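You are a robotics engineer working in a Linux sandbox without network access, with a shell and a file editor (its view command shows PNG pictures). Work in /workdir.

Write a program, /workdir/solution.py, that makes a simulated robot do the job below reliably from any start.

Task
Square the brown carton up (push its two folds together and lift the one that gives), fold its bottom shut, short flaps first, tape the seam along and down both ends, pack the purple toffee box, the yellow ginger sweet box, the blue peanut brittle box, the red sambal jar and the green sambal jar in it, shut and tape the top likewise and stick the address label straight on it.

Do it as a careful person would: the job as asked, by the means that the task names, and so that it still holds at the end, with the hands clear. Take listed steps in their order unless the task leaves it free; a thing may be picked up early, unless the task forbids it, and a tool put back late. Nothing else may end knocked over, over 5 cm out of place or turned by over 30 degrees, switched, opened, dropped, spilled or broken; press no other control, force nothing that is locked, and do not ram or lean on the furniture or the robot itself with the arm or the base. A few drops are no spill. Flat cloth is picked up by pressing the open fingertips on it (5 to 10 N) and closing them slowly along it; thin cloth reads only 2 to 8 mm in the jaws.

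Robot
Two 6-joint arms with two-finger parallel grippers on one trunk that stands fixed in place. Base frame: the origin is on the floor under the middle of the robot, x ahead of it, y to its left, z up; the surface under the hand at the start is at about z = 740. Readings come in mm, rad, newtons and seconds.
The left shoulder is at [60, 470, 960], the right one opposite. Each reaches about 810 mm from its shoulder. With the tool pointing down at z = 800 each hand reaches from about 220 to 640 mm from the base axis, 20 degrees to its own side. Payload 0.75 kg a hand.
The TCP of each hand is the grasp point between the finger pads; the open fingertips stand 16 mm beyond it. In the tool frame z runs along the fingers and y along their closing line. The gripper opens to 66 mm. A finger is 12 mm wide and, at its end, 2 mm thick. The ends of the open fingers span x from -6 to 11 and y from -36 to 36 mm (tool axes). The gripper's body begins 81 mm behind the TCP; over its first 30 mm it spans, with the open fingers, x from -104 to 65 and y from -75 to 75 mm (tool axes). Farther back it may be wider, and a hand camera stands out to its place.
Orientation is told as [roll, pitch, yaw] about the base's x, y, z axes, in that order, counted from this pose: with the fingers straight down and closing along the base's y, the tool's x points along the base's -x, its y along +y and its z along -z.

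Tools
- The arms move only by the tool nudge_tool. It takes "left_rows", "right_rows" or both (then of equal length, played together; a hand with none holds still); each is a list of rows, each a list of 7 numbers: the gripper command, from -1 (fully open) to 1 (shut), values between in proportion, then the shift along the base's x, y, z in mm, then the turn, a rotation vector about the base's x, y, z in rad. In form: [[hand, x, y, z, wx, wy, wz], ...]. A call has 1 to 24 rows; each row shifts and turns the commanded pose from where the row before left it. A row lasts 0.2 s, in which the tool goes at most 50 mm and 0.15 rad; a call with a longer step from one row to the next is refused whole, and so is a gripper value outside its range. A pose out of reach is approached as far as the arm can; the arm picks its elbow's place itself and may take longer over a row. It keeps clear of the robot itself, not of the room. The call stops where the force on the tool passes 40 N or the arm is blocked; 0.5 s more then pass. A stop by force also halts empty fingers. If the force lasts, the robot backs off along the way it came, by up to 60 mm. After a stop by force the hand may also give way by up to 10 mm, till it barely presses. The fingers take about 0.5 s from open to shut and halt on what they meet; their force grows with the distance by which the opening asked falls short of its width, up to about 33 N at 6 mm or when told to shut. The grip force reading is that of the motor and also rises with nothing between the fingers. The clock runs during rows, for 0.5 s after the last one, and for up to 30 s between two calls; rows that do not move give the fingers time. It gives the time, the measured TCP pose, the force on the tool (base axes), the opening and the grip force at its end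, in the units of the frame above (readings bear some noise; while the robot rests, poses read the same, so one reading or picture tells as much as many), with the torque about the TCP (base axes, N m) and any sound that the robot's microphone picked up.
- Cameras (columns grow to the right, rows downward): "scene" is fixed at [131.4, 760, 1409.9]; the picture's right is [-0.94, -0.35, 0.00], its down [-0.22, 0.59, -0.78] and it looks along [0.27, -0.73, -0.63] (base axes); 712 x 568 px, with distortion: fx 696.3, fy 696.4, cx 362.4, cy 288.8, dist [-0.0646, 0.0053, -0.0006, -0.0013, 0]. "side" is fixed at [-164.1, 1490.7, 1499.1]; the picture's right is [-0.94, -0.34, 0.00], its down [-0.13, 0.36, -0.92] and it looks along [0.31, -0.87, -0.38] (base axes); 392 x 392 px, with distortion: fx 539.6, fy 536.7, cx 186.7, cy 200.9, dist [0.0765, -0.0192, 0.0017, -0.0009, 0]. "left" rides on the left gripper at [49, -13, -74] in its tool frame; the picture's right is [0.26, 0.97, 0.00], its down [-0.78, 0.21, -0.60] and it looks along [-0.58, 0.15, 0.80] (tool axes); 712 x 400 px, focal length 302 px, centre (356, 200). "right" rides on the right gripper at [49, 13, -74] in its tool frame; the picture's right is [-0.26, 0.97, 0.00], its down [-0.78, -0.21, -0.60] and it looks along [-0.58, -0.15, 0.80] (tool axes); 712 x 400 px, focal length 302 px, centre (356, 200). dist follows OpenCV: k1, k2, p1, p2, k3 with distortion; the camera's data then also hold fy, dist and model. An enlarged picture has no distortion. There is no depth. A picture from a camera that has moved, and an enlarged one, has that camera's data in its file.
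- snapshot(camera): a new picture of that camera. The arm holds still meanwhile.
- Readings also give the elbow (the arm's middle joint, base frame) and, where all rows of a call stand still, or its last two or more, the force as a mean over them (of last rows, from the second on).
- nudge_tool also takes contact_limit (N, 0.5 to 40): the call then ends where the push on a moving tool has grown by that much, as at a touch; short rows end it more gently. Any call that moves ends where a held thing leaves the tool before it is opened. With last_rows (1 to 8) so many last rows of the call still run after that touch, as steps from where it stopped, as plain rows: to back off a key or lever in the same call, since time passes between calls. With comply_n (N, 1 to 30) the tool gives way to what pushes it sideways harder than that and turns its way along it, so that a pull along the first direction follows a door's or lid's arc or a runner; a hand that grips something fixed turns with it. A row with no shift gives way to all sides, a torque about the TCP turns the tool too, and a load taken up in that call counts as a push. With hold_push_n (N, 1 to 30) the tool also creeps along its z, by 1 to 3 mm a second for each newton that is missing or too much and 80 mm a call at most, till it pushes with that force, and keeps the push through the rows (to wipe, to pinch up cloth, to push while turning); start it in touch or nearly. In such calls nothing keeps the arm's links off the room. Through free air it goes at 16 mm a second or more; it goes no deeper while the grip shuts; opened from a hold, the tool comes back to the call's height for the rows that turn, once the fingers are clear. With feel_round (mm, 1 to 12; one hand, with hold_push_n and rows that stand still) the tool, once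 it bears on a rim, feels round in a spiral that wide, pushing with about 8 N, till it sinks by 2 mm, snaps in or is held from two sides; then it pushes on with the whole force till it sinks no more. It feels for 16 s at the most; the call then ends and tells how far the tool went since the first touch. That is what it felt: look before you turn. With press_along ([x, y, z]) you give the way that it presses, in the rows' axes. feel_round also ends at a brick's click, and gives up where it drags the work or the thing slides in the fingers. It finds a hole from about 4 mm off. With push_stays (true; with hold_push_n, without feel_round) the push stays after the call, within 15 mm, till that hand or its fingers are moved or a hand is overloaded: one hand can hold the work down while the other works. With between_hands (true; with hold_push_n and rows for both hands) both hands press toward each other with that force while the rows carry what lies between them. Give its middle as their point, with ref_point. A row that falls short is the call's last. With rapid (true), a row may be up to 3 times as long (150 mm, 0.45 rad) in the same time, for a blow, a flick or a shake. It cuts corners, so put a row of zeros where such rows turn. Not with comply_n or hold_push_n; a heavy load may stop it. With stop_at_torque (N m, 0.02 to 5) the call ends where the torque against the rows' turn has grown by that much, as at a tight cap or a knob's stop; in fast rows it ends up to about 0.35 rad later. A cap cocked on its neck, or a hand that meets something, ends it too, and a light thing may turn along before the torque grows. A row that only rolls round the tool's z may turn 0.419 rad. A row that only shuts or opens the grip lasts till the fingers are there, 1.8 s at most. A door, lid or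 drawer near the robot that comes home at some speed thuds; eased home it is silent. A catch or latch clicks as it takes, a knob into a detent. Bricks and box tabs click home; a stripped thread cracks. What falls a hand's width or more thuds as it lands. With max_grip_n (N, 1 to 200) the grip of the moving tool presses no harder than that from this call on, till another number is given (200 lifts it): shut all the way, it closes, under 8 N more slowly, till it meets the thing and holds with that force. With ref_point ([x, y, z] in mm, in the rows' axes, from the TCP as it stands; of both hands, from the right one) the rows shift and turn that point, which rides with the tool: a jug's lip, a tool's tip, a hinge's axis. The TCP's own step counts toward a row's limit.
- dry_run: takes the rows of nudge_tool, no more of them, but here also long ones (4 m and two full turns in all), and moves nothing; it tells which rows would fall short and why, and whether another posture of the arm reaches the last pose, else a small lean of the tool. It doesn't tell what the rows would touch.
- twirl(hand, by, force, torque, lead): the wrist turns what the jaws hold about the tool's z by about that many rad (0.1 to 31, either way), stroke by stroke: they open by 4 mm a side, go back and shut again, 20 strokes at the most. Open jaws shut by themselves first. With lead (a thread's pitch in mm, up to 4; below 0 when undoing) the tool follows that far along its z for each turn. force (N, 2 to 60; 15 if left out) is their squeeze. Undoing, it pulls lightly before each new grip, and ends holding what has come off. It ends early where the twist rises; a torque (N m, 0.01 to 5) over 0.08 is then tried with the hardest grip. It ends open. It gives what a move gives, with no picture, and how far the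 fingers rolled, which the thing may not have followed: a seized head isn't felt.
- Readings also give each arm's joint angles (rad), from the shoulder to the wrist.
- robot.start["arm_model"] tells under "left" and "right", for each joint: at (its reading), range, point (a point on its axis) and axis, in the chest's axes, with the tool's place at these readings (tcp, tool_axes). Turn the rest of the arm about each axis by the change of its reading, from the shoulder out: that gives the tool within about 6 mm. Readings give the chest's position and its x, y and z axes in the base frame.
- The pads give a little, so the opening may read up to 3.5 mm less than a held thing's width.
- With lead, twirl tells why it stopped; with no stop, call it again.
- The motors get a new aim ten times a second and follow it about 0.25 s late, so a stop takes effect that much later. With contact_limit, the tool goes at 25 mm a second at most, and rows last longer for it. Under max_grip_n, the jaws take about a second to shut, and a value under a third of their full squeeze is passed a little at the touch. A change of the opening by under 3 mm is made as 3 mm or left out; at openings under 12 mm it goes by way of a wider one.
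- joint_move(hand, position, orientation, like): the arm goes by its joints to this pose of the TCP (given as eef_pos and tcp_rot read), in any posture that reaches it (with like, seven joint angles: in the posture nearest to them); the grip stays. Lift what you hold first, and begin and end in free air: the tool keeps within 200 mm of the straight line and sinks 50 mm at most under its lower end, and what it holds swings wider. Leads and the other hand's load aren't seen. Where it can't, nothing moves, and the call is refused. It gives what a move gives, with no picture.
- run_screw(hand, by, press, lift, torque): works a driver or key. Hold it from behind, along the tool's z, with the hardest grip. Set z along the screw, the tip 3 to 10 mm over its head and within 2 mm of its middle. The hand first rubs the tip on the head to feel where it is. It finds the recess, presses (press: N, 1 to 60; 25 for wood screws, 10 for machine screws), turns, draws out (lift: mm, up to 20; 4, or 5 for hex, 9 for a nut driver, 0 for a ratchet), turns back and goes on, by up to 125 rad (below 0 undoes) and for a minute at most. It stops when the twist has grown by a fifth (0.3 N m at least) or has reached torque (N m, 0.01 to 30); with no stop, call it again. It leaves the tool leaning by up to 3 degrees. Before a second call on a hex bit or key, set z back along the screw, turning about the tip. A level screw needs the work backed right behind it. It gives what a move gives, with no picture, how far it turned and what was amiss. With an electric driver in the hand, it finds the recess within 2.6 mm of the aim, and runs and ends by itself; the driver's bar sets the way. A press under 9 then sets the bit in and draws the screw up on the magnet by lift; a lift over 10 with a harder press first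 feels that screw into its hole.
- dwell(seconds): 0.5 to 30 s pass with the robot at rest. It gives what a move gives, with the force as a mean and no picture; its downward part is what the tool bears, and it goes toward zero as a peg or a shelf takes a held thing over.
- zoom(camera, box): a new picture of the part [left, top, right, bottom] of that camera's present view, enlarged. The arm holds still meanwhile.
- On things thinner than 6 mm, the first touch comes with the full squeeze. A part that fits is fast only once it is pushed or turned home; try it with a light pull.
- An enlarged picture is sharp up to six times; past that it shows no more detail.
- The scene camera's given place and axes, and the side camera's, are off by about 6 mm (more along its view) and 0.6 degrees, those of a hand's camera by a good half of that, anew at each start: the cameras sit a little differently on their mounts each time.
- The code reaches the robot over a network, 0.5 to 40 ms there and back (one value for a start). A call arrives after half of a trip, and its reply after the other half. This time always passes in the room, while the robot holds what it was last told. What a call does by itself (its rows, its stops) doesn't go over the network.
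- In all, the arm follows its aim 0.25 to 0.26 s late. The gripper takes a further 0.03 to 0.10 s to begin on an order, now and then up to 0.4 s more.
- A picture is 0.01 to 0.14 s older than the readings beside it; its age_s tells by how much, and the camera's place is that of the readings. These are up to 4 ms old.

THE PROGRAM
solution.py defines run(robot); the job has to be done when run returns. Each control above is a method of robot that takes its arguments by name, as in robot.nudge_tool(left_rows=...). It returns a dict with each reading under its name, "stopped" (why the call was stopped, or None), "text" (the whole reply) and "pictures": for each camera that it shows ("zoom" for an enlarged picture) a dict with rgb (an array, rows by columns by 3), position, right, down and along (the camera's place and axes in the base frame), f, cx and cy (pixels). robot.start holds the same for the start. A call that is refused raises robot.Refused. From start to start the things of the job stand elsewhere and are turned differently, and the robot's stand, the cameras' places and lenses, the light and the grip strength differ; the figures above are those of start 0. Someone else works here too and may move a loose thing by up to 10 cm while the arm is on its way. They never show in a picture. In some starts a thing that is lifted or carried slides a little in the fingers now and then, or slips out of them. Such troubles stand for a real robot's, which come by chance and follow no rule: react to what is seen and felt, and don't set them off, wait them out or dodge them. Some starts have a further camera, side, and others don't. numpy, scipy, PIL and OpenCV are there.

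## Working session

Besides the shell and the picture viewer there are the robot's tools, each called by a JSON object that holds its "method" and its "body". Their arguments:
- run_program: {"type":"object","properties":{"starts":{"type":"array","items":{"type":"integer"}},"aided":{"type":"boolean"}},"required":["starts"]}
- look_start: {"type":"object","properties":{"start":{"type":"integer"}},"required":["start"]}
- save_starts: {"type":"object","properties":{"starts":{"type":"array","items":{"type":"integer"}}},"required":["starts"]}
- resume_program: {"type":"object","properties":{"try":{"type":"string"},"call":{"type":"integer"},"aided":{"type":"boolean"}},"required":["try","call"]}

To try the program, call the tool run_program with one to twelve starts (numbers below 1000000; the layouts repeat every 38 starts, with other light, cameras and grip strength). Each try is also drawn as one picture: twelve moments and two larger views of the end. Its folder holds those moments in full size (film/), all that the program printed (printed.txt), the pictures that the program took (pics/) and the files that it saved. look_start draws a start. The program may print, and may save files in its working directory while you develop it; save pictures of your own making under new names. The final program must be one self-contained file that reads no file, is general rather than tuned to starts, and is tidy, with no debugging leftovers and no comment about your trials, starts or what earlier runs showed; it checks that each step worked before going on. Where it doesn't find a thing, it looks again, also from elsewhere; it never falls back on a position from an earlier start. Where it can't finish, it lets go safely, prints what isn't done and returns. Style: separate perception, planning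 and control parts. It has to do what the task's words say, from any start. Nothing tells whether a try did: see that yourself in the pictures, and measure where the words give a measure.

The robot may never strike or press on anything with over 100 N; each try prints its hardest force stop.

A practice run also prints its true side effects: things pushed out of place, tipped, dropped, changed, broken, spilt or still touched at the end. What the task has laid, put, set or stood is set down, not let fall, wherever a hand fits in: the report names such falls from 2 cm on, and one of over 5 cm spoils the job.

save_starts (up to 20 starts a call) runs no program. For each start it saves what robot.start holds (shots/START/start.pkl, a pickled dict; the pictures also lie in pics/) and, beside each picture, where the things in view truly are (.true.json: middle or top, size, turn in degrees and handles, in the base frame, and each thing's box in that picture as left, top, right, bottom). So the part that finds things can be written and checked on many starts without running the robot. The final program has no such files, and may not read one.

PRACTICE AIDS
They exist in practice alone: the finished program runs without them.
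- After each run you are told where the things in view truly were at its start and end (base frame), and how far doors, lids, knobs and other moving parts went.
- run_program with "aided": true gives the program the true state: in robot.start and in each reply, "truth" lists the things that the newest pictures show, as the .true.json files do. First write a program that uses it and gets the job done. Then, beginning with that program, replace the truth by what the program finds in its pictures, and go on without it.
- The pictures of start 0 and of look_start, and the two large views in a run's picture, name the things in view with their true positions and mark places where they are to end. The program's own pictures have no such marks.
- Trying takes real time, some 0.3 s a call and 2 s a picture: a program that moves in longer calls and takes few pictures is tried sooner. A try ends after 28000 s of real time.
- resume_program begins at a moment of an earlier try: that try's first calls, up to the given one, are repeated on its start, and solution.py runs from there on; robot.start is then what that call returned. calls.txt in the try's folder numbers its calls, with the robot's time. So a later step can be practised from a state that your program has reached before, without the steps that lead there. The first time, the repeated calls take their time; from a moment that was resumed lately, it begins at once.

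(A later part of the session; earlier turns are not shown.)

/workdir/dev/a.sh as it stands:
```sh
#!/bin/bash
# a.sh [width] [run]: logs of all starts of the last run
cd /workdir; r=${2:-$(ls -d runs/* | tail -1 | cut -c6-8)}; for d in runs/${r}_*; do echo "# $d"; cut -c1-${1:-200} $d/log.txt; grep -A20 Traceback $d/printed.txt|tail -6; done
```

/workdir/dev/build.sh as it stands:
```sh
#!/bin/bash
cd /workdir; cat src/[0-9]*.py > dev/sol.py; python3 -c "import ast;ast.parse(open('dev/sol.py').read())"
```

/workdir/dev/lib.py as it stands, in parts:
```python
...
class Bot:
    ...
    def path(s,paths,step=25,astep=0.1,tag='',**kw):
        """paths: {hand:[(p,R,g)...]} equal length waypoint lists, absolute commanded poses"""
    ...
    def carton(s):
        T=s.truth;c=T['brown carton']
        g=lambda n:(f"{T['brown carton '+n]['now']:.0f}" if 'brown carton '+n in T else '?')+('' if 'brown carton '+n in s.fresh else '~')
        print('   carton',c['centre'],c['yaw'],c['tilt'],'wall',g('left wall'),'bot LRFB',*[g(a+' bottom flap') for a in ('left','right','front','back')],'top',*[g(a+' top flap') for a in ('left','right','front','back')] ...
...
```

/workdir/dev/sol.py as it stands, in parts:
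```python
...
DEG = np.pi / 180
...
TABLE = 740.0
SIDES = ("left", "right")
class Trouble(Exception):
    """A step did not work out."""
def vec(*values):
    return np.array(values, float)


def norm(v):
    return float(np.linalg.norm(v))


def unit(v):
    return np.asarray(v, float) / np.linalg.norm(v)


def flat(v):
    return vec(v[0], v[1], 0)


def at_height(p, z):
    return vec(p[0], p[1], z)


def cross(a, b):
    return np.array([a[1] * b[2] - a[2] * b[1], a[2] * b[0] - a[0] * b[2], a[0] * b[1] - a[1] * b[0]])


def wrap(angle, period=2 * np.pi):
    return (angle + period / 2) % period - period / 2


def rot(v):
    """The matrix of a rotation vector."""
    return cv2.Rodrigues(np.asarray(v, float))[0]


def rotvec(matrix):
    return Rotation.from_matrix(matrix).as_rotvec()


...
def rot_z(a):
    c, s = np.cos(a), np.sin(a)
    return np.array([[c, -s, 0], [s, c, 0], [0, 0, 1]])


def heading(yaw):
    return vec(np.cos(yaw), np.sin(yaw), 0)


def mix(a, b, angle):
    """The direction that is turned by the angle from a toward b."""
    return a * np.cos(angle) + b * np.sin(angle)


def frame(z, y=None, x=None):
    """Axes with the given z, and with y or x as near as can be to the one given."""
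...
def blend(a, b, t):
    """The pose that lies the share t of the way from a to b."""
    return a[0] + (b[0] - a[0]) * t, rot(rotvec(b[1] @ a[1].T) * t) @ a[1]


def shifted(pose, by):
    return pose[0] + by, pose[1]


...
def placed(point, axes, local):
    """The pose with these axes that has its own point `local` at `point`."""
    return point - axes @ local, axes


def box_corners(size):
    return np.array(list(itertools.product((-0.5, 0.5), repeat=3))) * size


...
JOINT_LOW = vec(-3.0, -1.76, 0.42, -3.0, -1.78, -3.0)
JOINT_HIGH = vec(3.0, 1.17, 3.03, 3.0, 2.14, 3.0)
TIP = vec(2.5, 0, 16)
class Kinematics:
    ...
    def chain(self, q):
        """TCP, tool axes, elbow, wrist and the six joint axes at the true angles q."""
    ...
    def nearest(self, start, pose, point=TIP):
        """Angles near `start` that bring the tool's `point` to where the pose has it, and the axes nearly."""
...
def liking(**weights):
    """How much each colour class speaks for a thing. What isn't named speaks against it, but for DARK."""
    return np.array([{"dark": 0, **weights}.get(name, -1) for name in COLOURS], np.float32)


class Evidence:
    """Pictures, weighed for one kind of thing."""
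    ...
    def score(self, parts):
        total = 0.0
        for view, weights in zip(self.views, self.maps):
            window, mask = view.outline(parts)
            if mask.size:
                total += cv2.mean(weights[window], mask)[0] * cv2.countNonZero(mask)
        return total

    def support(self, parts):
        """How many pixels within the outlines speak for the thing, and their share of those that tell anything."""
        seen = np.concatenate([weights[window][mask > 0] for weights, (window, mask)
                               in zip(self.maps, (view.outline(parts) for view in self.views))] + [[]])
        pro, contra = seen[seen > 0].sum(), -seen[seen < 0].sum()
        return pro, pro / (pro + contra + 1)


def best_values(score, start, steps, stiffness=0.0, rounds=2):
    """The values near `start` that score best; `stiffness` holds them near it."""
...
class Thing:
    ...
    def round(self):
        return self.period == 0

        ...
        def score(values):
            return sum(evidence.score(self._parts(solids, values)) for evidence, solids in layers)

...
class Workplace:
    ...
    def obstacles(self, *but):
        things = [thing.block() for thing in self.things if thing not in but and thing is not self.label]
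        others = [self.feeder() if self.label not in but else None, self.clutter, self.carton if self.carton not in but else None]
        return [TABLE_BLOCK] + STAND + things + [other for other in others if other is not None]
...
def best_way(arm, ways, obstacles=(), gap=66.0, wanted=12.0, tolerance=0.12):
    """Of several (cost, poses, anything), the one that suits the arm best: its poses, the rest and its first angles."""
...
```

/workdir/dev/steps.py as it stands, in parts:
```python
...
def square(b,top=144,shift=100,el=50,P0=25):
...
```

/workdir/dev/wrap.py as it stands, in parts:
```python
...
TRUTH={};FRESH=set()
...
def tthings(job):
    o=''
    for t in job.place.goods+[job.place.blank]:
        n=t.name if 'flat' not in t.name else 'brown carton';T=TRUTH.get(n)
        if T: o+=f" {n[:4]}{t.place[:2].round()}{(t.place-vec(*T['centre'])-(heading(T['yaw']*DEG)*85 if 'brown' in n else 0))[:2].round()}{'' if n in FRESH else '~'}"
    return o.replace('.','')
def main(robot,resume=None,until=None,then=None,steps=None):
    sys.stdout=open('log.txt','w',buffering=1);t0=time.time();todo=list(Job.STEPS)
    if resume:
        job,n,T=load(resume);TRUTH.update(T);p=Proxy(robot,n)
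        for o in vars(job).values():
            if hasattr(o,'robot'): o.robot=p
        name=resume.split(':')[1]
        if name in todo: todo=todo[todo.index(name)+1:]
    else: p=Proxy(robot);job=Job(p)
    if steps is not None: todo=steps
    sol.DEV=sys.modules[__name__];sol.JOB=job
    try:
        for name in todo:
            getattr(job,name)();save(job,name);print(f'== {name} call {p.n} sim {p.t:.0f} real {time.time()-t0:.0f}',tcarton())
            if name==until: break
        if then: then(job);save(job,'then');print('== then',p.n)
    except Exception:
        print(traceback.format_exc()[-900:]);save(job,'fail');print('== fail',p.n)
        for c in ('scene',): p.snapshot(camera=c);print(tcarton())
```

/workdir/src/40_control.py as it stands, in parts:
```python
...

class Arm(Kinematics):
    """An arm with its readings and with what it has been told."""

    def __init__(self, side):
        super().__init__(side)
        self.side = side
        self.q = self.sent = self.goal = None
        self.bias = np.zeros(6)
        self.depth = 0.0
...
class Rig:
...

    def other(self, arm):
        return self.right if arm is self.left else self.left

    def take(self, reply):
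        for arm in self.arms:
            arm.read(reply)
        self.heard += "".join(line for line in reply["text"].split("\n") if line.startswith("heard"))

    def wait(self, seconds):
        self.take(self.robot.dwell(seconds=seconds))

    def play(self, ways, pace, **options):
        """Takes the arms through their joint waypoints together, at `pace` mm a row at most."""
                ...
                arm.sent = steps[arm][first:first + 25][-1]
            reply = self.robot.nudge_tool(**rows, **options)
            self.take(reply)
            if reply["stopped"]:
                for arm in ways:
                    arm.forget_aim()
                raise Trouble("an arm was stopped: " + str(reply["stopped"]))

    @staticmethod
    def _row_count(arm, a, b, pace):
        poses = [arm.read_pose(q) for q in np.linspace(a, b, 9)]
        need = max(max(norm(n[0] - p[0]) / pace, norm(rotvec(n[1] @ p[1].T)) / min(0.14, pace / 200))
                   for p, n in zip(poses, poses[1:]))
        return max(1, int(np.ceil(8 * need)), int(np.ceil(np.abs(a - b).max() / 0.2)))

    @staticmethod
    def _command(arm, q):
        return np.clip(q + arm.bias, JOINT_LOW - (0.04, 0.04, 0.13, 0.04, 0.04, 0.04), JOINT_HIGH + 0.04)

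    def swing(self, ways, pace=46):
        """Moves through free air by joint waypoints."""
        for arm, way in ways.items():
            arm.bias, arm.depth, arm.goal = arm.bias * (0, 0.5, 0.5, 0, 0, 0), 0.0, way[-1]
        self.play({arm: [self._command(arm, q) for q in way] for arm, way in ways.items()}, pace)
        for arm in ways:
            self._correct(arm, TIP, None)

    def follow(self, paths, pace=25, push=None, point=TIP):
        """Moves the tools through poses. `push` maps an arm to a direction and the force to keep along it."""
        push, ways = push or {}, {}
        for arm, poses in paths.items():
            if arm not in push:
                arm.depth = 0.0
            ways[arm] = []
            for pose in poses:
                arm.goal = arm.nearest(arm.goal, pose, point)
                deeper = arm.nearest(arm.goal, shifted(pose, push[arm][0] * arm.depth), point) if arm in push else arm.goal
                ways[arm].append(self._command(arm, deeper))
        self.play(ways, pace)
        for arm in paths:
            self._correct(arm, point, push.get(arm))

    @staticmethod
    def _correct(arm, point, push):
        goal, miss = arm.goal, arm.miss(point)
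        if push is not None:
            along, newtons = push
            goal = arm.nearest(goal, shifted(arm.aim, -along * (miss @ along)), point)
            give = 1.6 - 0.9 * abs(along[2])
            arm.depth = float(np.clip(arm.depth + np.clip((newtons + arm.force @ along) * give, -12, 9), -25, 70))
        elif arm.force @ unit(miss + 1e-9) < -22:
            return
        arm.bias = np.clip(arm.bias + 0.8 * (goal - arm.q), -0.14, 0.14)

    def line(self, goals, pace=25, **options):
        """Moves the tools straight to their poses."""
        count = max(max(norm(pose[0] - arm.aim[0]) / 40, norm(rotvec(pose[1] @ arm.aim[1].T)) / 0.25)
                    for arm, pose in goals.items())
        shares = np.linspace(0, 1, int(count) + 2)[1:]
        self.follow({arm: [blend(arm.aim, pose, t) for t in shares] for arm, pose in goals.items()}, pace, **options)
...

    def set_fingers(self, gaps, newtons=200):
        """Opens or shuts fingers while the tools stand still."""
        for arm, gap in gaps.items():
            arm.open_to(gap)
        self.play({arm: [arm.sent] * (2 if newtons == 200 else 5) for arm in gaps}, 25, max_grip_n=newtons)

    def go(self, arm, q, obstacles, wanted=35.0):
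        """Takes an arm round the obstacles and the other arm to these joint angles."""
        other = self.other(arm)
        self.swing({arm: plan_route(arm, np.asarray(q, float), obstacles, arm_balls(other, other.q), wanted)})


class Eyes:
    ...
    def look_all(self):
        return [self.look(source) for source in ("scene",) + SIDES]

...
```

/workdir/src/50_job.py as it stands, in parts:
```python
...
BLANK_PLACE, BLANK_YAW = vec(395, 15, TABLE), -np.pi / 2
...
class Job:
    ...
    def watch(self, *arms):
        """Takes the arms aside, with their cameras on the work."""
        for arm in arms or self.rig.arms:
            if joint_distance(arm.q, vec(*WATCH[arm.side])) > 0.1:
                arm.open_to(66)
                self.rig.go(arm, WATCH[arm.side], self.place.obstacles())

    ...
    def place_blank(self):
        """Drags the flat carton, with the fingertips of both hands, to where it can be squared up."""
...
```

```bash
cd /workdir; python3 - <<'E'
p='src/40_control.py';s=open(p).read()
head=s[:s.index('class Arm(')];tail=s[s.index('    def set_fingers'):]
body='''STIFFNESS = vec(62, 215, 190, 27, 60, 8) * 1000
FRICTION = vec(0.25, 0.34, 0.44, 0.22, 0.1, 0.24) * DEG
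OVERTRAVEL = vec(0.04, 0.04, 0.13, 0.04, 0.04, 0.04)


class Arm(Kinematics):
    """An arm with its readings and with what it has been told. `point` is the spot of the tool that is steered."""

    def __init__(self, side):
        super().__init__(side)
        self.side, self.point = side, TIP
        self.q = self.sent = self.goal = self.last = None
        self.bias, self.sense = np.zeros(6), np.zeros(6)
        self.depth = self.effort = 0.0
        self.grip = -1.0
        self.width = self.squeeze = 0.0
        self.force = np.zeros(3)
        self.load = np.zeros((0, 4))

    def read(self, reply):
        self.q = np.delete(np.array(reply[self.side + "_joint angles"], float), 2)
        self.width, self.squeeze = reply[self.side + "_grip_width"], reply[self.side + "_finger_force"]
        self.force = np.array(reply[self.side + "_contact_force"], float)

    def forget_aim(self):
        self.sent, self.goal, self.last = self.q.copy(), self.q.copy(), self.q.copy()
        self.bias, self.depth, self.effort = np.zeros(6), 0.0, 0.0

    def open_to(self, gap):
        self.grip = float(np.clip(1 - gap / 33, -1, 1))

    @property
    def now(self):
        return self.pose(self.q)

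    @property
    def aim(self):
        return self.pose(self.goal)

    @property
    def where(self):
        p, axes = self.now
        return p + axes @ self.point

    @property
    def miss(self):
        """From where the steered point is to where it should be."""
        p, axes = self.aim
        return p + axes @ self.point - self.where

    def command(self, q, force=np.zeros(3)):
        """The angles to ask for so that the soft joints come to q, against their friction and a force to exert."""
        p, tool, elbow, wrist, axes = self.chain(q)
        self.sense = np.clip(self.sense + (q + self.bias - self.last) / (0.14 * DEG), -1, 1)
        self.last = q + self.bias
        sag = vec(-0.08, 0.8 - norm(flat((p + wrist) / 2 - self.shoulder)) / 250, -0.4, 0.2, 0, -0.15) * DEG
        torques = [cross(axis, p + tool @ self.point - pivot) @ force
                   for axis, pivot in zip(axes, (self.shoulder, self.shoulder, elbow, wrist, wrist, wrist))]
        asked = self.last + sag + self.sense * FRICTION + torques / STIFFNESS
        return np.clip(asked, JOINT_LOW - OVERTRAVEL, JOINT_HIGH + 0.04)

    def correct(self, push=None):
        """Learns from the last move. Along a push the aim follows the tool, and the force is corrected instead."""
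        goal, miss = self.goal, self.miss
        if push is not None:
            along, newtons = push
            self.depth = float(np.clip(-miss @ along, -40, 40))
            self.effort = float(np.clip(self.effort + 0.4 * (newtons + self.force @ along), -8, 5))
            goal = self.nearest(goal, shifted(self.aim, along * self.depth), self.point)
        elif self.force @ unit(miss + 1e-9) < -22:
            return
        self.bias = np.clip(self.bias + 0.7 * (goal - self.q), -0.1, 0.1)


class Rig:
    """Both arms. The joints are soft, so every call ends with a correction for the next one."""

    def __init__(self, robot):
        self.robot = robot
        self.left, self.right = self.arms = [Arm(side) for side in SIDES]
        self.heard = ""
        self.take(robot.start)
        for arm in self.arms:
            arm.forget_aim()
        for side in SIDES:
            self.take(robot.joint_move(hand=side, position=list(robot.start[side + "_eef_pos"]),
                                       orientation=list(robot.start[side + "_tcp_rot"])))

'''
mid=s[s.index('    def other(self, arm):'):s.index('    @staticmethod\n    def _command')]
new='''    def swing(self, ways, pace=46):
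        """Moves through free air by joint waypoints."""
        for arm, way in ways.items():
            arm.bias, arm.depth, arm.effort, arm.goal = arm.bias * (0, 0.4, 0.4, 0, 0, 0), 0.0, 0.0, way[-1]
        self.play({arm: [arm.command(q) for q in way] for arm, way in ways.items()}, pace)
        for arm in ways:
            arm.correct()

    def follow(self, paths, pace=25, push=None):
        """Moves the tools through poses. `push` maps an arm to a direction and the force to keep along it."""
        push, ways = push or {}, {arm: [] for arm in paths}
        for arm, poses in paths.items():
            along, newtons = push.get(arm, (np.zeros(3), 0.0))
            if arm not in push:
                arm.depth = arm.effort = 0.0
            for pose in poses:
                arm.goal = arm.nearest(arm.goal, pose, arm.point)
                deeper = arm.nearest(arm.goal, shifted(pose, along * arm.depth), arm.point)
                ways[arm].append(arm.command(deeper, along * (newtons + arm.effort)))
        self.play(ways, pace)
        for arm in paths:
            arm.correct(push.get(arm))

    def line(self, goals, pace=25, push=None):
        """Moves the tools straight to their poses."""
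        count = max(max(norm(pose[0] - arm.aim[0]) / 40, norm(rotvec(pose[1] @ arm.aim[1].T)) / 0.25)
                    for arm, pose in goals.items())
        shares = np.linspace(0, 1, int(count) + 2)[1:]
        self.follow({arm: [blend(arm.aim, pose, t) for t in shares] for arm, pose in goals.items()}, pace, push)

    def settle(self, *arms, within=2.0, tries=4):
        """Corrects until the tools are where they should be."""
        for _ in range(tries):
            off = [arm for arm in arms if norm(arm.miss) > within or np.abs(arm.goal - arm.q).max() > within / 60]
            if not off:
                return
            self.follow({arm: [arm.aim] for arm in off})

    def press(self, push, tries=4):
        """Pushes the tools on from where they should be until they bear on something."""
        for _ in range(tries):
            before = {arm: arm.depth for arm in push}
            self.follow({arm: [arm.aim] for arm in push}, push=push)
            if all(abs(arm.depth - before[arm]) < 1.5 for arm in push):
                return

'''
open(p,'w').write(head+body+mid+new+tail)
E
bash dev/build.sh; grep -n "where(\|miss(\|point=" src/50_job.py
cat > solution.py <<'E'
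import sys;sys.path.insert(0,'/workdir/dev')
from wrap import *
_c=Arm.correct
def c(self,push=None):
    if push is None: M.append(norm(self.miss))
    _c(self,push)
M=[];Arm.correct=c
def run(robot):
    main(robot,then=lambda j:print(tthings(j),np.array(M).round().astype(int)))
E
```

```text
(no output)
```

{"method": "run_program", "body": {"starts": [13,26,33], "aided": true}}

```text
start 13: the program ran to its end; ended at 209 s after 144 calls; force stops 0; side effects: none; picture: runs/063_start13/film.png
truly, at the start (base frame, mm): brown carton middle [359.0, -17.0, 742.0], turned -79.0 degrees; purple toffee box middle [266.0, 333.0, 756.0], turned 169.0 degrees; brown carton inside top [316.0, -26.0, 828.0], turned -79.0 degrees; yellow ginger sweet box middle [445.0, 317.0, 755.0], turned 28.0 degrees; blue peanut brittle box middle [545.0, -91.0, 757.0], turned -72.0 degrees; red sambal jar middle [485.0, 196.0, 770.0], turned 5.0 degrees; green sambal jar middle [251.0, 209.0, 770.0], turned -152.0 degrees; address label middle [588.0, -410.0, 815.0], turned -89.0 degrees; red tape gun middle [367.0, -561.0, 769.0], turned -12.0 degrees; brown carton left top flap middle [441.0, 34.0, 749.0], turned to 0.0 degrees (shut 90.0, open 0.0); brown carton left wall middle [353.0, 17.0, 749.0], turned to 2.0 degrees (shut 90.0, open 0.0); brown carton front top flap middle [452.0, 0.0, 742.0], turned to 0.0 degrees (shut 90.0, open 0.0); brown carton left bottom flap middle [264.0, 0.0, 749.0], turned to 0.0 degrees (shut 90.0, open 0.0); brown carton front bottom flap middle [267.0, -35.0, 742.0], turned to 0.0 degrees (shut 90.0, open 0.0); carton leaflet middle [714.0, 31.0, 873.0], turned -95.0 degrees; label feeder middle [614.0, -409.0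, 777.0], turned -89.0 degrees
truly, at the end (base frame, mm): brown carton middle [395.0, 97.0, 742.0], turned -90.0 degrees; purple toffee box middle [266.0, 333.0, 756.0], turned 169.0 degrees; brown carton inside top [350.0, 96.0, 828.0], turned -90.0 degrees; yellow ginger sweet box middle [451.0, 400.0, 755.0], turned 0.0 degrees; blue peanut brittle box middle [573.0, 431.0, 757.0], turned 90.0 degrees; red sambal jar middle [544.0, 324.0, 770.0], turned 95.0 degrees; green sambal jar middle [302.0, 432.0, 770.0], turned -40.0 degrees; address label middle [588.0, -410.0, 815.0], turned -89.0 degrees; red tape gun middle [367.0, -561.0, 769.0], turned -12.0 degrees; label feeder middle [614.0, -409.0, 777.0], turned -89.0 degrees
truly, parts that move: brown carton left top flap turns from 90 (shut) to 0 (open) degrees: 0 at the start, 0 to 0 on the way, 0 at the end; brown carton left wall turns from 90 (shut) to 0 (open) degrees: 2 at the start, 2 to 2 on the way, 2 at the end; brown carton front top flap turns from 90 (shut) to 0 (open) degrees: 0 at the start, 0 to 0 on the way, 0 at the end; brown carton left bottom flap turns from 90 (shut) to 0 (open) degrees: 0 at the start, 0 to 0 on the way, -0 at the end; brown carton front bottom flap turns from 90 (shut) to 0 (open) degrees: 0 at the start, 0 to 0 on the way, 0 at the end; brown carton back wall turns from 90 (shut) to 0 (open) degrees: 178 at the start, 178 to 178 on the way, 178 at the end; brown carton back bottom flap turns from 90 (shut) to 0 (open) degrees: 0 at the start, 0 to 0 on the way, 0 at the end; brown carton back top flap turns from 90 (shut) to 0 (open) degrees: 0 at the start, 0 to 0.5 on the way, 0.4 at the end

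start 26: the program ran to its end; ended at 138 s after 99 calls; force stops 0; side effects: none; picture: runs/063_start26/film.png
truly, at the start (base frame, mm): brown carton middle [465.0, 85.0, 742.0], turned -90.0 degrees; purple toffee box middle [489.0, 298.0, 756.0], turned -166.0 degrees; brown carton inside top [420.0, 85.0, 828.0], turned -90.0 degrees; yellow ginger sweet box middle [442.0, 471.0, 755.0], turned 134.0 degrees; blue peanut brittle box middle [679.0, 365.0, 757.0], turned 179.0 degrees; red sambal jar middle [332.0, 299.0, 770.0], turned 37.0 degrees; green sambal jar middle [319.0, 446.0, 770.0], turned -176.0 degrees; address label middle [685.0, -250.0, 815.0], turned -90.0 degrees; brown carton back bottom flap middle [371.0, -85.0, 752.0], turned to 0.0 degrees (shut 90.0, open 0.0); brown carton front bottom flap middle [371.0, 85.0, 742.0], turned to 0.0 degrees (shut 90.0, open 0.0); brown carton left bottom flap middle [375.0, 120.0, 749.0], turned to 0.0 degrees (shut 90.0, open 0.0); brown carton back wall middle [465.0, -85.0, 752.0], turned to 178.0 degrees (shut 90.0, open 0.0); brown carton left wall middle [465.0, 120.0, 749.0], turned to 2.0 degrees (shut 90.0, open 0.0); brown carton back top flap middle [559.0, -85.0, 752.0], turned to 0.0 degrees (shut 90.0, open 0.0); brown carton front top flap middle [559.0, 85.0, 742.0], turned to 0.0 degrees (shut 90.0, open 0.0); brown carton left top flap middle [555.0, 120.0, 749.0], turned to 0.0 degrees (shut 90.0, open 0.0)
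truly, at the end (base frame, mm): brown carton middle [399.0, 99.0, 742.0], turned -91.0 degrees; purple toffee box middle [542.0, 531.0, 756.0], turned -90.0 degrees; brown carton inside top [355.0, 100.0, 828.0], turned -91.0 degrees; yellow ginger sweet box middle [442.0, 471.0, 755.0], turned 134.0 degrees; blue peanut brittle box middle [679.0, 365.0, 757.0], turned 179.0 degrees; red sambal jar middle [528.0, 396.0, 770.0], turned 15.0 degrees; green sambal jar middle [319.0, 446.0, 770.0], turned -176.0 degrees; address label middle [685.0, -250.0, 815.0], turned -90.0 degrees; red tape gun middle [474.0, -371.0, 769.0], turned 2.0 degrees
truly, parts that move: brown carton back bottom flap turns from 90 (shut) to 0 (open) degrees: 0 at the start, 0 to 0 on the way, 0 at the end; brown carton front bottom flap turns from 90 (shut) to 0 (open) degrees: 0 at the start, 0 to 0 on the way, 0 at the end; brown carton left bottom flap turns from 90 (shut) to 0 (open) degrees: 0 at the start, 0 to 0 on the way, 0 at the end; brown carton back wall turns from 90 (shut) to 0 (open) degrees: 178 at the start, 178 to 178 on the way, 178 at the end; brown carton left wall turns from 90 (shut) to 0 (open) degrees: 2 at the start, 2 to 2 on the way, 2 at the end; brown carton back top flap turns from 90 (shut) to 0 (open) degrees: 0 at the start, 0 to 0 on the way, 0 at the end; brown carton front top flap turns from 90 (shut) to 0 (open) degrees: 0 at the start, 0 to 0 on the way, 0 at the end; brown carton left top flap turns from 90 (shut) to 0 (open) degrees: 0 at the start, 0 to 0 on the way, 0 at the end

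start 33: the program ran to its end; ended at 181 s after 125 calls; force stops 0; side effects: none; picture: runs/063_start33/film.png
truly, at the start (base frame, mm): brown carton middle [412.0, -54.0, 742.0], turned -108.0 degrees; purple toffee box middle [352.0, 207.0, 756.0], turned 121.0 degrees; brown carton inside top [369.0, -40.0, 828.0], turned -108.0 degrees; yellow ginger sweet box middle [506.0, 371.0, 755.0], turned 27.0 degrees; blue peanut brittle box middle [582.0, 159.0, 757.0], turned -83.0 degrees; red sambal jar middle [488.0, 243.0, 770.0], turned -102.0 degrees; green sambal jar middle [340.0, 359.0, 770.0], turned 7.0 degrees; address label middle [664.0, -318.0, 815.0], turned -76.0 degrees; brown carton front bottom flap middle [322.0, -25.0, 742.0], turned to 0.0 degrees (shut 90.0, open 0.0); brown carton left bottom flap middle [337.0, 7.0, 749.0], turned to 0.0 degrees (shut 90.0, open 0.0); brown carton left wall middle [422.0, -20.0, 749.0], turned to 2.0 degrees (shut 90.0, open 0.0); brown carton back bottom flap middle [271.0, -187.0, 752.0], turned to 0.0 degrees (shut 90.0, open 0.0); brown carton back wall middle [360.0, -216.0, 752.0], turned to 178.0 degrees (shut 90.0, open 0.0); brown carton right bottom flap middle [264.0, -222.0, 745.0], turned to -0.0 degrees (shut 90.0, open 0.0); brown carton front top flap middle [501.0, -82.0, 742.0], turned to 0.0 degrees (shut 90.0, open 0.0); brown carton left top flap middle [508.0, -47.0, 749.0], turned to 0.0 degrees (shut 90.0, open 0.0)
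truly, at the end (base frame, mm): brown carton middle [389.0, 96.0, 742.0], turned -89.0 degrees; purple toffee box middle [330.0, 508.0, 756.0], turned -178.0 degrees; brown carton inside top [345.0, 96.0, 828.0], turned -89.0 degrees; yellow ginger sweet box middle [506.0, 371.0, 755.0], turned 27.0 degrees; blue peanut brittle box middle [556.0, 494.0, 757.0], turned -90.0 degrees; red sambal jar middle [452.0, 463.0, 770.0], turned -125.0 degrees; green sambal jar middle [345.0, 403.0, 770.0], turned -15.0 degrees; address label middle [664.0, -318.0, 815.0], turned -76.0 degrees; red tape gun middle [429.0, -464.0, 769.0], turned 8.0 degrees
truly, parts that move: brown carton front bottom flap turns from 90 (shut) to 0 (open) degrees: 0 at the start, 0 to 0 on the way, 0 at the end; brown carton left bottom flap turns from 90 (shut) to 0 (open) degrees: 0 at the start, 0 to 0 on the way, 0 at the end; brown carton left wall turns from 90 (shut) to 0 (open) degrees: 2 at the start, 2 to 2 on the way, 2 at the end; brown carton back bottom flap turns from 90 (shut) to 0 (open) degrees: 0 at the start, 0 to 0 on the way, 0 at the end; brown carton back wall turns from 90 (shut) to 0 (open) degrees: 178 at the start, 178 to 178 on the way, 178 at the end; brown carton right bottom flap turns from 90 (shut) to 0 (open) degrees: -0 at the start, -0 to -0 on the way, 0 at the end; brown carton front top flap turns from 90 (shut) to 0 (open) degrees: 0 at the start, 0 to 0 on the way, 0 at the end; brown carton left top flap turns from 90 (shut) to 0 (open) degrees: 0 at the start, 0 to 0 on the way, 0 at the end
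```

```bash
cd /workdir; dev/a.sh
```

```text
# runs/063_start13
== survey call 55 sim 53 real 94 T[359, -17, 742] -79/0 w2~,2 B 0~ -0 0~ 0 T 0~ -0~ 0~ 0
== clear_room call 124 sim 183 real 241 T[361, -20, 742] -78/0 w2~,2~ B -0~ 0 0~ -0~ T 0 -0~ 0~ 0~
== place_blank call 144 sim 209 real 276 T[395, 97, 742] -90/0 w2~,2~ B -0~ -0~ 0~ 0~ T 0~ -0~ 0~ 0~
 purp[263 332][-3 -1] yell[450 400][-1  0] blue[570 430][-3 -1] red [540 325][-4  1] gree[300 430][-2 -2] brow[393  10][-2 -2] [ 1  2  2  2  6  4  3  1  3  2  6  4  4  2  3  1  7  2  4  3  4  3  3  5 
  5  6  1  4  5  2 10 10  3  1 10  3  5  2  3  1  2 13  5  7  4  4 10  3  5  4  2  3  3  4 12  9  5  4]
== then 144
# runs/063_start26
== survey call 55 sim 54 real 93 T[465, 85, 742] -90/0 w2,2~ B 0~ -0~ 0~ 0~ T 0 -0 0 0~
== clear_room call 79 sim 111 real 153 T[465, 85, 742] -90/0 w2,2~ B 0 -0~ 0~ 0~ T 0 -0~ 0~ 0~
== place_blank call 99 sim 138 real 187 T[399, 99, 742] -91/0 w2~,2~ B 0~ -0~ 0~ 0~ T 0~ -0~ 0~ 0~
 purp[535 535][-7  4] yell[436 476][-6  5] blue[673 372][-6  7] red [520 400][-8  4] gree[313 450][-6  4] brow[394  17][-3  3] [ 3  2  3  2  5  2  2  0  2  2  6  5  5  2  6  1  6  3  2  3  3  2  3  4 
== then 99
# runs/063_start33
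== survey call 55 sim 55 real 92 T[412, -54, 742] -108/0 w2~,2~ B 0~ -0 0~ 0 T 0~ -0~ 0~ 0
== clear_room call 105 sim 153 real 196 T[412, -54, 742] -108/0 w2~,2~ B 0~ -0~ 0~ 0~ T 0~ -0~ 0~ 0~
== place_blank call 125 sim 181 real 232 T[389, 96, 742] -89/0 w2~,2~ B 0~ 0~ 0~ 0~ T 0~ 0~ 0~ 0~
 purp[335 505][ 5 -3] yell[511 367][ 5 -4] blue[560 490][ 4 -4] red [455 460][ 3 -3] gree[350 400][ 5 -3] brow[393   9][ 2 -2] [ 2  2  2  2  5  1  2  2  3  3  7  3  4  2  5  1  3  5  4  3  3  4  3  5 
  3  1  1 14  5  6  2  5  3  6  2  2  2  4  3 17  5  3  3]
== then 125
```

```bash
cd /workdir; cat > src/24_carton.py <<'E'
BOARD, HALF_LENGTH, HALF_WIDTH, HALF_HEIGHT, FLAP = 3.7, 120.0, 85.0, 50.5, 85.0
SHORT, LONG = (0, 1), (2, 3)
CARD_LIKING = liking(card=1, orange=0.3, red=0, yellow=0, purple=0, green=0, blue=-0.3, other=-0.3)


class Carton:
    """The carton as twelve boards. Its x runs along the seam and its z toward the flaps that count as upper.

    Sides 0 and 1 are the short ones at -x and +x, sides 2 and 3 the long ones at -y and +y. `corner` is the
    angle from x to the short walls. A flap's angle is 0 when it is in line with its wall and 90 degrees when shut.
    """

    def __init__(self, centre, axes, corner):
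        self.centre, self.axes, self.corner = centre, axes, corner
        self.upper, self.lower = np.zeros(4), np.zeros(4)

    @property
    def yaw(self):
        return np.arctan2(self.axes[1, 0], self.axes[0, 0])

    @property
    def pose(self):
        return self.centre, self.axes

    def at(self, along, across, up):
        return self.centre + self.axes @ vec(along, across, up)

    def side(self, k):
        """The middle of a wall's inner face, its outward normal and the direction along it."""
        sign, long, short = 2 * (k % 2) - 1, self.axes[:, 0], self.axes @ heading(self.corner)
        if k in SHORT:
            return self.centre + long * sign * HALF_LENGTH, cross(short, self.axes[:, 2]) * sign, short
        return self.centre + short * sign * HALF_WIDTH, self.axes[:, 1] * sign, long

    def flap(self, k, angle, end=1):
        """The middle of a flap's hinge, the direction to its free edge and the normal of its outer face."""
        middle, outward, _ = self.side(k)
        up = self.axes[:, 2] * end
        return middle + up * (HALF_HEIGHT - 3.5 * (k in SHORT)), mix(up, -outward, angle), mix(outward, up, angle)

    def boards(self):
        """The middles of the boards, their axes (as rows) and their sizes."""
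        boards = []
        for k in range(4):
            middle, outward, along = self.side(k)
            span = 2 * (HALF_WIDTH if k in SHORT else HALF_LENGTH)
            boards.append((middle + outward * BOARD / 2, (along, self.axes[:, 2], outward), (span, 2 * HALF_HEIGHT, BOARD)))
            for end, angles in ((1, self.upper), (-1, self.lower)):
                hinge, onward, normal = self.flap(k, angles[k], end)
                boards.append((hinge + onward * FLAP / 2 + normal * BOARD / 2, (along, onward, normal),
                               (span - 12 * (k in SHORT), FLAP, BOARD)))
        return (np.array(part) for part in zip(*boards))

    def parts(self):
        middles, axes, sizes = self.boards()
        return middles[:, None] + (box_corners(1.0)[None] * sizes[:, None]) @ axes

    def distance(self, points):
        middles, axes, sizes = self.boards()
        beyond = np.abs(np.einsum("bij,bnj->bni", axes, points[None] - middles[:, None])) - sizes[:, None] / 2
        return (np.linalg.norm(np.maximum(beyond, 0), axis=2) + np.minimum(beyond.max(axis=2), 0)).min(axis=0)

    def changed(self, shift=(0, 0, 0), turn=0.0, corner=0.0, upper=0.0, lower=0.0):
        other = Carton(self.centre + shift, rot_z(turn) @ self.axes, self.corner + corner)
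        if abs(self.axes[2, 1]) > 0.9:
            other.centre = at_height(other.centre, TABLE + BOARD + HALF_WIDTH * np.sin(other.corner))
        other.upper, other.lower = self.upper + upper, self.lower + lower
        return other

    def fitted(self, views, corner=False, flaps=(), reach=12.0):
        """The carton moved on the table, and bent where that is asked for, until its outline suits the views."""
        evidence, flaps = Evidence(views, CARD_LIKING), list(flaps)

        def variant(values):
            upper, values = np.zeros(4), np.r_[values, np.zeros(5)]
            upper[flaps] = values[3 + corner:][:len(flaps)]
            return self.changed(flat(values), values[2], values[3] * corner, upper)

        values = best_values(lambda v: evidence.score(variant(v).parts()), np.zeros(3), (reach, reach, reach / 120))
        steps = np.r_[4, 4, 0.03, [0.08] * corner, [0.15] * len(flaps)]
        if len(steps) > 3:
            values = best_values(lambda v: evidence.score(variant(v).parts()), np.r_[values, 0 * steps[3:]], steps, 5.0, 3)
        best = variant(values)
        pixels, best.share = evidence.support(best.parts())
        if pixels < 3000 or best.share < 0.85:
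            raise Trouble("the carton was not seen where it should be")
        return best


E
python3 - <<'E'
p='/workdir/src/40_control.py';s=open(p).read()
s=s.replace('''    def follow(self, paths, pace=25, push=None):
        """Moves the tools through poses. `push` maps an arm to a direction and the force to keep along it."""
        push, ways = push or {}, {arm: [] for arm in paths}''','''    def follow(self, paths, pace=25, push=None, brace=None):
        """Moves the tools through poses.

        `push` maps an arm to a direction and the force to keep along it, `brace` to a force that it will have to exert.
        """
        push, brace, ways = push or {}, brace or {}, {arm: [] for arm in paths}''')
s=s.replace("along * (newtons + arm.effort)))","along * (newtons + arm.effort) + brace.get(arm, 0)))")
s=s.replace("def line(self, goals, pace=25, push=None):","def line(self, goals, pace=25, push=None, brace=None):").replace("for arm, pose in goals.items()}, pace, push)","for arm, pose in goals.items()}, pace, push, brace)")
open(p,'w').write(s)
p='/workdir/src/50_job.py';s=open(p).read()
s=s[:s.index('    STEPS =')]+'''    def square_up(self):
        """Pushes the folds together, lifts the one that gives and bends the creases on until they rest square."""
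        height = 11.3
        for _ in range(5):
            self.place_blank()
            outcome = self.open_blank(height)
            if outcome == 0:
                break
            height += outcome
        else:
            raise Trouble("the flat carton would not open")

    def open_blank(self, height):
        rig, left, right, blank = self.rig, self.left, self.right, self.place.blank
        u = heading(BLANK_YAW + wrap(blank.yaw - BLANK_YAW, np.pi))
        v, gap = cross(Z, u), 40

        def stop(point, slope=52):
            return placed(point, frame(mix(u, -Z, slope * DEG), x=-v), left.point)

        def lifter(point, slope=68, lean=0):
            return placed(point, rot(u * lean * DEG) @ frame(mix(-u, -Z, slope * DEG), x=-v), right.point)

        left.point = vec(2.5, -2 * np.sign(stop(Z)[1][:, 1] @ u), 16)
        right.point = vec(2.5, gap / 2 * np.sign(lifter(Z)[1][:, 1] @ u), 16)
        a, b = blank.place - u * 215, blank.place + u * 219
        left.open_to(0)
        right.open_to(gap)
        for arm, pose in ((left, stop(a + Z * 45)), (right, lifter(b + Z * 45))):
            rig.go(arm, best_way(arm, [(0, [pose], None)])[2], self.place.obstacles(), 12)
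        rig.line({left: stop(a + Z * 8), right: lifter(b + Z * 8)})
        rig.follow({left: [stop(a - Z * 2)], right: [lifter(b - Z * 2)]})
        rig.press({left: (-Z, 6), right: (-Z, 6)})
        a, b = at_height(a, left.where[2]), at_height(b, right.where[2] + height - 0.7)
        down = {left: (-Z, 7)}
        left.depth = 0.0
        for k in range(6):
            rig.follow({left: [stop(a)], right: [lifter(b - u * 8)]}, push=down)
            if abs(right.miss[2]) < 0.7:
                break
        DEV.sq('h', k, right.miss)
        rig.follow({left: [stop(a)], right: [lifter(b - u * 28)]}, 5, down)
        DEV.sq('c', 0, right.miss)
        b = b - u * 28
        for newtons in (5, 12, 18):
            rig.follow({left: [stop(a)], right: [lifter(b)]}, 5, {**down, right: (-u, newtons)}, {left: u * newtons * 0.8})
            DEV.sq('p', newtons, right.miss)
        span = norm(right.where - left.where)
        for lift, newtons in ((8, 18), (18, 18), (32, 15), (52, 12), (72, 10)):
            rig.follow({left: [stop(a)], right: [lifter(b + Z * lift)]}, 6, {**down, right: (-u, newtons)}, {left: u * newtons * 0.8})
            DEV.sq('l', lift, right.miss)
        print('span', span, norm(right.where - left.where))
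        right.depth = 0.0
        a, hinge = at_height(left.where, a[2]), at_height(a + u * (243 + left.miss @ -u), b[2] - 7)
        angle = np.arctan2(right.where[2] - hinge[2], (right.where - hinge) @ u)
        right.goal = right.nearest(right.goal, lifter(hinge + mix(u, Z, angle) * 170), right.point)
        before = angle / DEG
        for degrees in (36, 46, 56, 66, 76, 86, 96, 106, 116, 126, 136, 144, 144):
            arc = np.linspace(before, degrees, 3)[1:]
            before = degrees
            shifts = [u * np.interp(t, (30, 86), (0, 120)) for t in arc]
            paths = {right: [lifter(hinge + s + mix(u, Z, t * DEG) * 170, np.interp(t, (45, 90), (68, 91)), np.interp(t, (90, 140), (0, -18)))
                             for t, s in zip(arc, shifts)]}
            push = {right: (-mix(u, Z, degrees * DEG), np.interp(degrees, (60, 90, 110, 144), (8, 13, 13, 5)))}
            brace = {right: mix(Z, -u, degrees * DEG) * 0.055 * degrees}
            if degrees < 100:
                paths[left] = [stop(a + s, np.interp(t, (40, 80), (52, 43))) for t, s in zip(arc, shifts)]
                push[left], brace[left] = (-Z, 4), u * 8
            rig.follow(paths, 10, push, brace)
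            DEV.sq('a', degrees, right.miss)
            if degrees == 96:
                rig.line({left: shifted(left.aim, Z * 25 - u * 45)})
                rig.line({left: shifted(left.aim, Z * 100 - u * 110)}, 40)
        rig.wait(8)
        DEV.sq('w', 0, right.miss)
        rig.follow({right: [lifter(hinge + shifts[-1] + mix(u, Z, t * DEG) * r, 91, -18) for t, r in ((130, 175), (115, 180), (100, 188), (90, 200), (90, 260))]}, 12)
        DEV.sq('e', 0, right.miss)
        self.place.carton = Carton(at_height(hinge + shifts[-1] - u * HALF_LENGTH, TABLE + BOARD + HALF_WIDTH), np.column_stack([u, Z, -v]), np.pi / 2)
        left.point = right.point = TIP
        self.watch()
        self.place.carton = self.place.carton.fitted(self.eyes.look_all(), corner=True, reach=20)
        return 0

    STEPS = ("survey", "clear_room", "place_blank", "square_up")
'''
s=s.replace("            self.place_blank()\n            outcome","            if _:\n                self.place_blank()\n            outcome")
open(p,'w').write(s)
p='/workdir/dev/wrap.py';s=open(p).read()
s=s.replace("def main(",'''def wall():
    w=[(TRUTH[n]['now'] if 'back' not in n else 180-TRUTH[n]['now']) for n in ('brown carton left wall','brown carton right wall','brown carton back wall') if n in FRESH]
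    return w[0] if w else -1
def peek():
    sol.JOB.rig.robot.snapshot(camera='scene')
def sq(tag,val,miss):
    j=sol.JOB;I=lambda v:np.round(v).astype(int)
    if tag in 'lawe': peek()
    c=TRUTH['brown carton'];print(tag,val,'R',I(j.right.where),miss,I(j.right.force),'L',I(j.left.where),I(j.left.force),f"th{wall():.0f} t{c['tilt']}",I(c['centre']),c['yaw'])
def mcarton(c=None):
    c=c or sol.JOB.place.carton;I=lambda v:np.round(v).astype(int)
    return f'M{I(c.centre)} yaw{c.yaw/DEG:.0f} cor{c.corner/DEG:.0f} up{I(c.upper/DEG)} lo{I(c.lower/DEG)} sh{getattr(c,"share",0):.2f}'
def main(''')
open(p,'w').write(s)
E
bash dev/build.sh; cat > solution.py <<'E'
import sys;sys.path.insert(0,'/workdir/dev')
from wrap import *
def run(robot):
    main(robot,resume='063_start33:place_blank',then=lambda j:print(mcarton()))
E
```

```text
(no output)
```

{"method": "resume_program", "body": {"try": "063_start33", "call": 125, "aided": true}}

```text
start 33: the program ran to its end; ended at 254 s after 63 calls; force stops 0; side effects: none; picture: runs/064_start33/film.png
truly, at the start (base frame, mm): brown carton middle [412.0, -54.0, 742.0], turned -108.0 degrees; purple toffee box middle [352.0, 207.0, 756.0], turned 121.0 degrees; brown carton inside top [369.0, -40.0, 828.0], turned -108.0 degrees; yellow ginger sweet box middle [506.0, 371.0, 755.0], turned 27.0 degrees; blue peanut brittle box middle [582.0, 159.0, 757.0], turned -83.0 degrees; red sambal jar middle [488.0, 243.0, 770.0], turned -102.0 degrees; green sambal jar middle [340.0, 359.0, 770.0], turned 7.0 degrees; address label middle [664.0, -318.0, 815.0], turned -76.0 degrees; brown carton front bottom flap middle [322.0, -25.0, 742.0], turned to 0.0 degrees (shut 90.0, open 0.0);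 brown carton left bottom flap middle [337.0, 7.0, 749.0], turned to 0.0 degrees (shut 90.0, open 0.0); brown carton left wall middle [422.0, -20.0, 749.0], turned to 2.0 degrees (shut 90.0, open 0.0); brown carton back bottom flap middle [271.0, -187.0, 752.0], turned to 0.0 degrees (shut 90.0, open 0.0); brown carton back wall middle [360.0, -216.0, 752.0], turned to 178.0 degrees (shut 90.0, open 0.0); brown carton right bottom flap middle [264.0, -222.0, 745.0], turned to -0.0 degrees (shut 90.0, open 0.0); brown carton front top flap middle [501.0, -82.0, 742.0], turned to 0.0 degrees (shut 90.0, open 0.0); brown carton left top flap middle [508.0, -47.0, 749.0], turned to 0.0 degrees (shut 90.0, open 0.0)
truly, at the end (base frame, mm): brown carton middle [392.0, -33.0, 742.0], turned -89.0 degrees; purple toffee box middle [330.0, 508.0, 756.0], turned -178.0 degrees; brown carton inside top [347.0, -34.0, 828.0], turned -89.0 degrees; yellow ginger sweet box middle [506.0, 371.0, 755.0], turned 27.0 degrees; blue peanut brittle box middle [556.0, 494.0, 757.0], turned -90.0 degrees; red sambal jar middle [452.0, 463.0, 770.0], turned -125.0 degrees; green sambal jar middle [345.0, 403.0, 770.0], turned -15.0 degrees; address label middle [664.0, -318.0, 815.0], turned -76.0 degrees; red tape gun middle [429.0, -464.0, 769.0], turned 8.0 degrees; brown carton right bottom flap middle [306.0, -240.0, 745.0], turned to 0.0 degrees (shut 90.0, open 0.0); brown carton right wall middle [396.0, -238.0, 745.0], turned to 2.0 degrees (shut 90.0, open 0.0)
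truly, parts that move: brown carton front bottom flap turns from 90 (shut) to 0 (open) degrees: 0 at the start, 0 to 0 on the way, 0 at the end; brown carton left bottom flap turns from 90 (shut) to 0 (open) degrees: 0 at the start, 0 to 0 on the way, 0 at the end; brown carton left wall turns from 90 (shut) to 0 (open) degrees: 2 at the start, 2 to 2 on the way, 2 at the end; brown carton back bottom flap turns from 90 (shut) to 0 (open) degrees: 0 at the start, 0 to 0 on the way, 0 at the end; brown carton back wall turns from 90 (shut) to 0 (open) degrees: 178 at the start, 178 to 178 on the way, 178 at the end; brown carton right bottom flap turns from 90 (shut) to 0 (open) degrees: -0 at the start, -0 to -0 on the way, 0 at the end; brown carton front top flap turns from 90 (shut) to 0 (open) degrees: 0 at the start, 0 to 0 on the way, 0 at the end; brown carton left top flap turns from 90 (shut) to 0 (open) degrees: 0 at the start, 0 to 0 on the way, 0 at the end
```

```bash
cd /workdir; dev/a.sh
```

```text
# runs/064_start33
h 3 R [ 394 -203  751] [0.1 0.8 0.5] [ 1  1 -2] L [391 224 740] [-3  0  7] th2 t0 [389  96 742] -89.0
c 0 R [ 396 -181  757] [-2.2 -1.2 -5.7] [-3 -1  1] L [391 224 740] [-2 -1  6] th2 t0 [389  96 742] -89.0
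p 5 R [ 390 -169  757] [  4.2 -12.4  -5.2] [-2 -1  2] L [391 224 741] [-2  6 10] th2 t0 [389  96 742] -89.0
p 12 R [ 380 -134  760] [ 13.8 -48.2  -8.1] [-1 -2  1] L [384 212 742] [-1  2  1] th2 t0 [389  92 742] -89.0
p 18 R [373 -87 763] [ 20.4 -95.3 -11.7] [-3 -1  1] L [383 209 744] [ 0  0 -1] th2 t0 [389  89 742] -89.0
l 8 R [ 387 -125  755] [  6.8 -56.6   4.2] [ 1  2 -2] L [383 216 741] [ 2 -2 -1] th2 t0 [388  88 742] -88.0
l 18 R [ 388 -133  768] [  5.9 -48.6   1.7] [ 2  1 -2] L [386 220 740] [-5  2 12] th2 t0 [388  88 742] -88.0
l 32 R [ 391 -143  781] [  2.7 -38.9   2.4] [ 2  3 -2] L [387 220 740] [-10   1  11] th2 t0 [388  88 742] -88.0
l 52 R [ 396 -151  800] [ -2.1 -31.    3.7] [ 0  1 -2] L [387 220 740] [-10  -2  11] th2 t0 [388  88 742] -88.0
l 72 R [ 395 -162  821] [ -1.7 -19.8   3. ] [ 2  1 -2] L [388 221 740] [-10  -8  10] th2 t0 [388  88 742] -88.0
span 296.22142037780316 391.0775640026066
a 36 R [ 391 -199  832] [ 2.5 25.8 12.3] [ 0  0 -2] L [409 225 742] [-1  1  0] th2 t0 [388  88 742] -88.0
a 46 R [ 393 -203  874] [ 0.3 28.2 -6.8] [-1  0 -2] L [397 196 741] [-1  1  2] th2 t0 [389  76 742] -89.0
a 56 R [ 394 -202  907] [ -0.7  28.5 -21.8] [ 0  0 -1] L [391 169 741] [-1  2  1] th2 t0 [390  48 742] -89.0
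a 66 R [ 396 -195  940] [ -2.6  25.8 -40. ] [-2 -1  0] L [395 153 740] [-1  5  4] th2 t0 [390  32 742] -89.0
a 76 R [ 395 -180  950] [ -1.4  17.5 -40.8] [-3 -2  0] L [393 125 740] [-1  3  2] th2 t0 [390   4 742] -88.0
a 86 R [ 397 -166  950] [ -3.5  11.8 -35.7] [-3 -3  0] L [393 108 739] [-4 15 14] th2 t0 [391 -13 742] -89.0
a 96 R [ 401 -130  944] [ -7.7   5.1 -30.1] [-3 -3 -1] L [379  87 742] [-2  1  1] th2 t0 [392 -33 742] -89.0
a 106 R [ 404 -100  928] [-10.6   4.4 -20.4] [-2 -3  0] L [386 258 861] [ 2 -1 -2] th2 t0 [392 -33 742] -89.0
a 116 R [403 -72 905] [-10.5   3.6  -7.7] [-4 -4 -1] L [386 258 862] [2 0 0] th2 t0 [392 -33 742] -89.0
a 126 R [401 -52 878] [-8.9  7.7  3.5] [-4 -5 -1] L [385 258 861] [ 2 -2 -1] th2 t0 [392 -33 742] -89.0
a 136 R [392 -43 847] [-4.7 15.8 14.3] [-4 -5 -1] L [385 258 861] [ 2 -1 -1] th2 t0 [392 -33 742] -89.0
a 144 R [397 -31 838] [-12.8  16.    4.8] [-2 -1  1] L [385 258 861] [ 1 -1 -1] th2 t0 [392 -33 742] -89.0
a 144 R [387 -22 832] [-2.3  7.5 10.1] [ 1  1 -1] L [385 258 861] [ 1 -1 -2] th2 t0 [392 -33 742] -89.0
w 0 R [387 -22 835] [-2.6  7.1  7.8] [ 1  1 -1] L [385 258 862] [ 2  0 -1] th2 t0 [392 -33 742] -89.0
e 0 R [ 381 -131 1026] [ 11.9 -11.6 -21.1] [-4 -4 -2] L [385 259 862] [ 2  0 -1] th2 t0 [392 -33 742] -89.0
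Traceback (most recent call last):
  File "/workdir/dev/wrap.py", line 73, in main
    getattr(job,name)();save(job,name);print(f'== {name} call {p.n} sim {p.t:.0f} real {time.time()-t0:.0f}',tcarton())
    ~~~~~~~~~~~~~~~~~^^
  File "/workdir/dev/sol.py", line 1224, in square_up
    outcome = self.open_blank(height)
  File "/workdir/dev/sol.py", line 1299, in open_blank
    self.place.carton = self.place.carton.fitted(self.eyes.look_all(), corner=True, reach=20)
                        ~~~~~~~~~~~~~~~~~~~~~~~~^^^^^^^^^^^^^^^^^^^^^^^^^^^^^^^^^^^^^^^^^^^^^
  File "/workdir/dev/sol.py", line 645, in fitted
    raise Trouble("the carton was not seen where it should be")
sol.Trouble: the carton was not seen where it should be

== fail 187
T[392, -33, 742] -89/0 w2~,2 B 0~ 0 0~ 0~ T 0~ 0~ 0~ 0~
```

```bash
cd /workdir; python3 - <<'E'
p='/workdir/src/40_control.py';s=open(p).read()
s=s.replace("(0.14 * DEG)","(0.35 * DEG)").replace("FRICTION = vec(0.25, 0.34, 0.44, 0.22, 0.1, 0.24)","FRICTION = vec(0.24, 0.28, 0.38, 0.2, 0.1, 0.22)")
open(p,'w').write(s)
p='/workdir/src/50_job.py';s=open(p).read()
a=s.index("        left.depth = 0.0\n        for k in range(6):");b=s.index("        span = norm(")
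s=s[:a]+'''        left.depth = 0.0
        rig.follow({left: [stop(a)], right: [lifter(b + u * 6)]}, push=down)
        for k in range(12):
            b = b - u * 5.5
            rig.follow({right: [lifter(b)]})
            DEV.sq('h', k, right.miss)
            if k > 5 and right.miss @ -u > 3.5 and right.force @ u > 1:
                break
        for newtons in (6, 12, 18):
            rig.follow({left: [stop(a)], right: [lifter(b)]}, 5, {**down, right: (-u, newtons)}, {left: u * (newtons - 5)})
            DEV.sq('p', newtons, right.miss)
            if right.depth > 12:
                raise Trouble('rode')
'''+s[b:]
s=s.replace("blank.place + u * 219","blank.place + u * 228").replace("{left: u * newtons * 0.8}","{left: u * (newtons - 5)}")
s=s.replace("        print('span', span, norm(right.where - left.where))\n","        print('span', span, norm(right.where - left.where))\n        if norm(right.where - left.where) > span - 5:\n            raise Trouble('tilt')\n")
open(p,'w').write(s)
E
bash dev/build.sh
```

```text
(no output)
```

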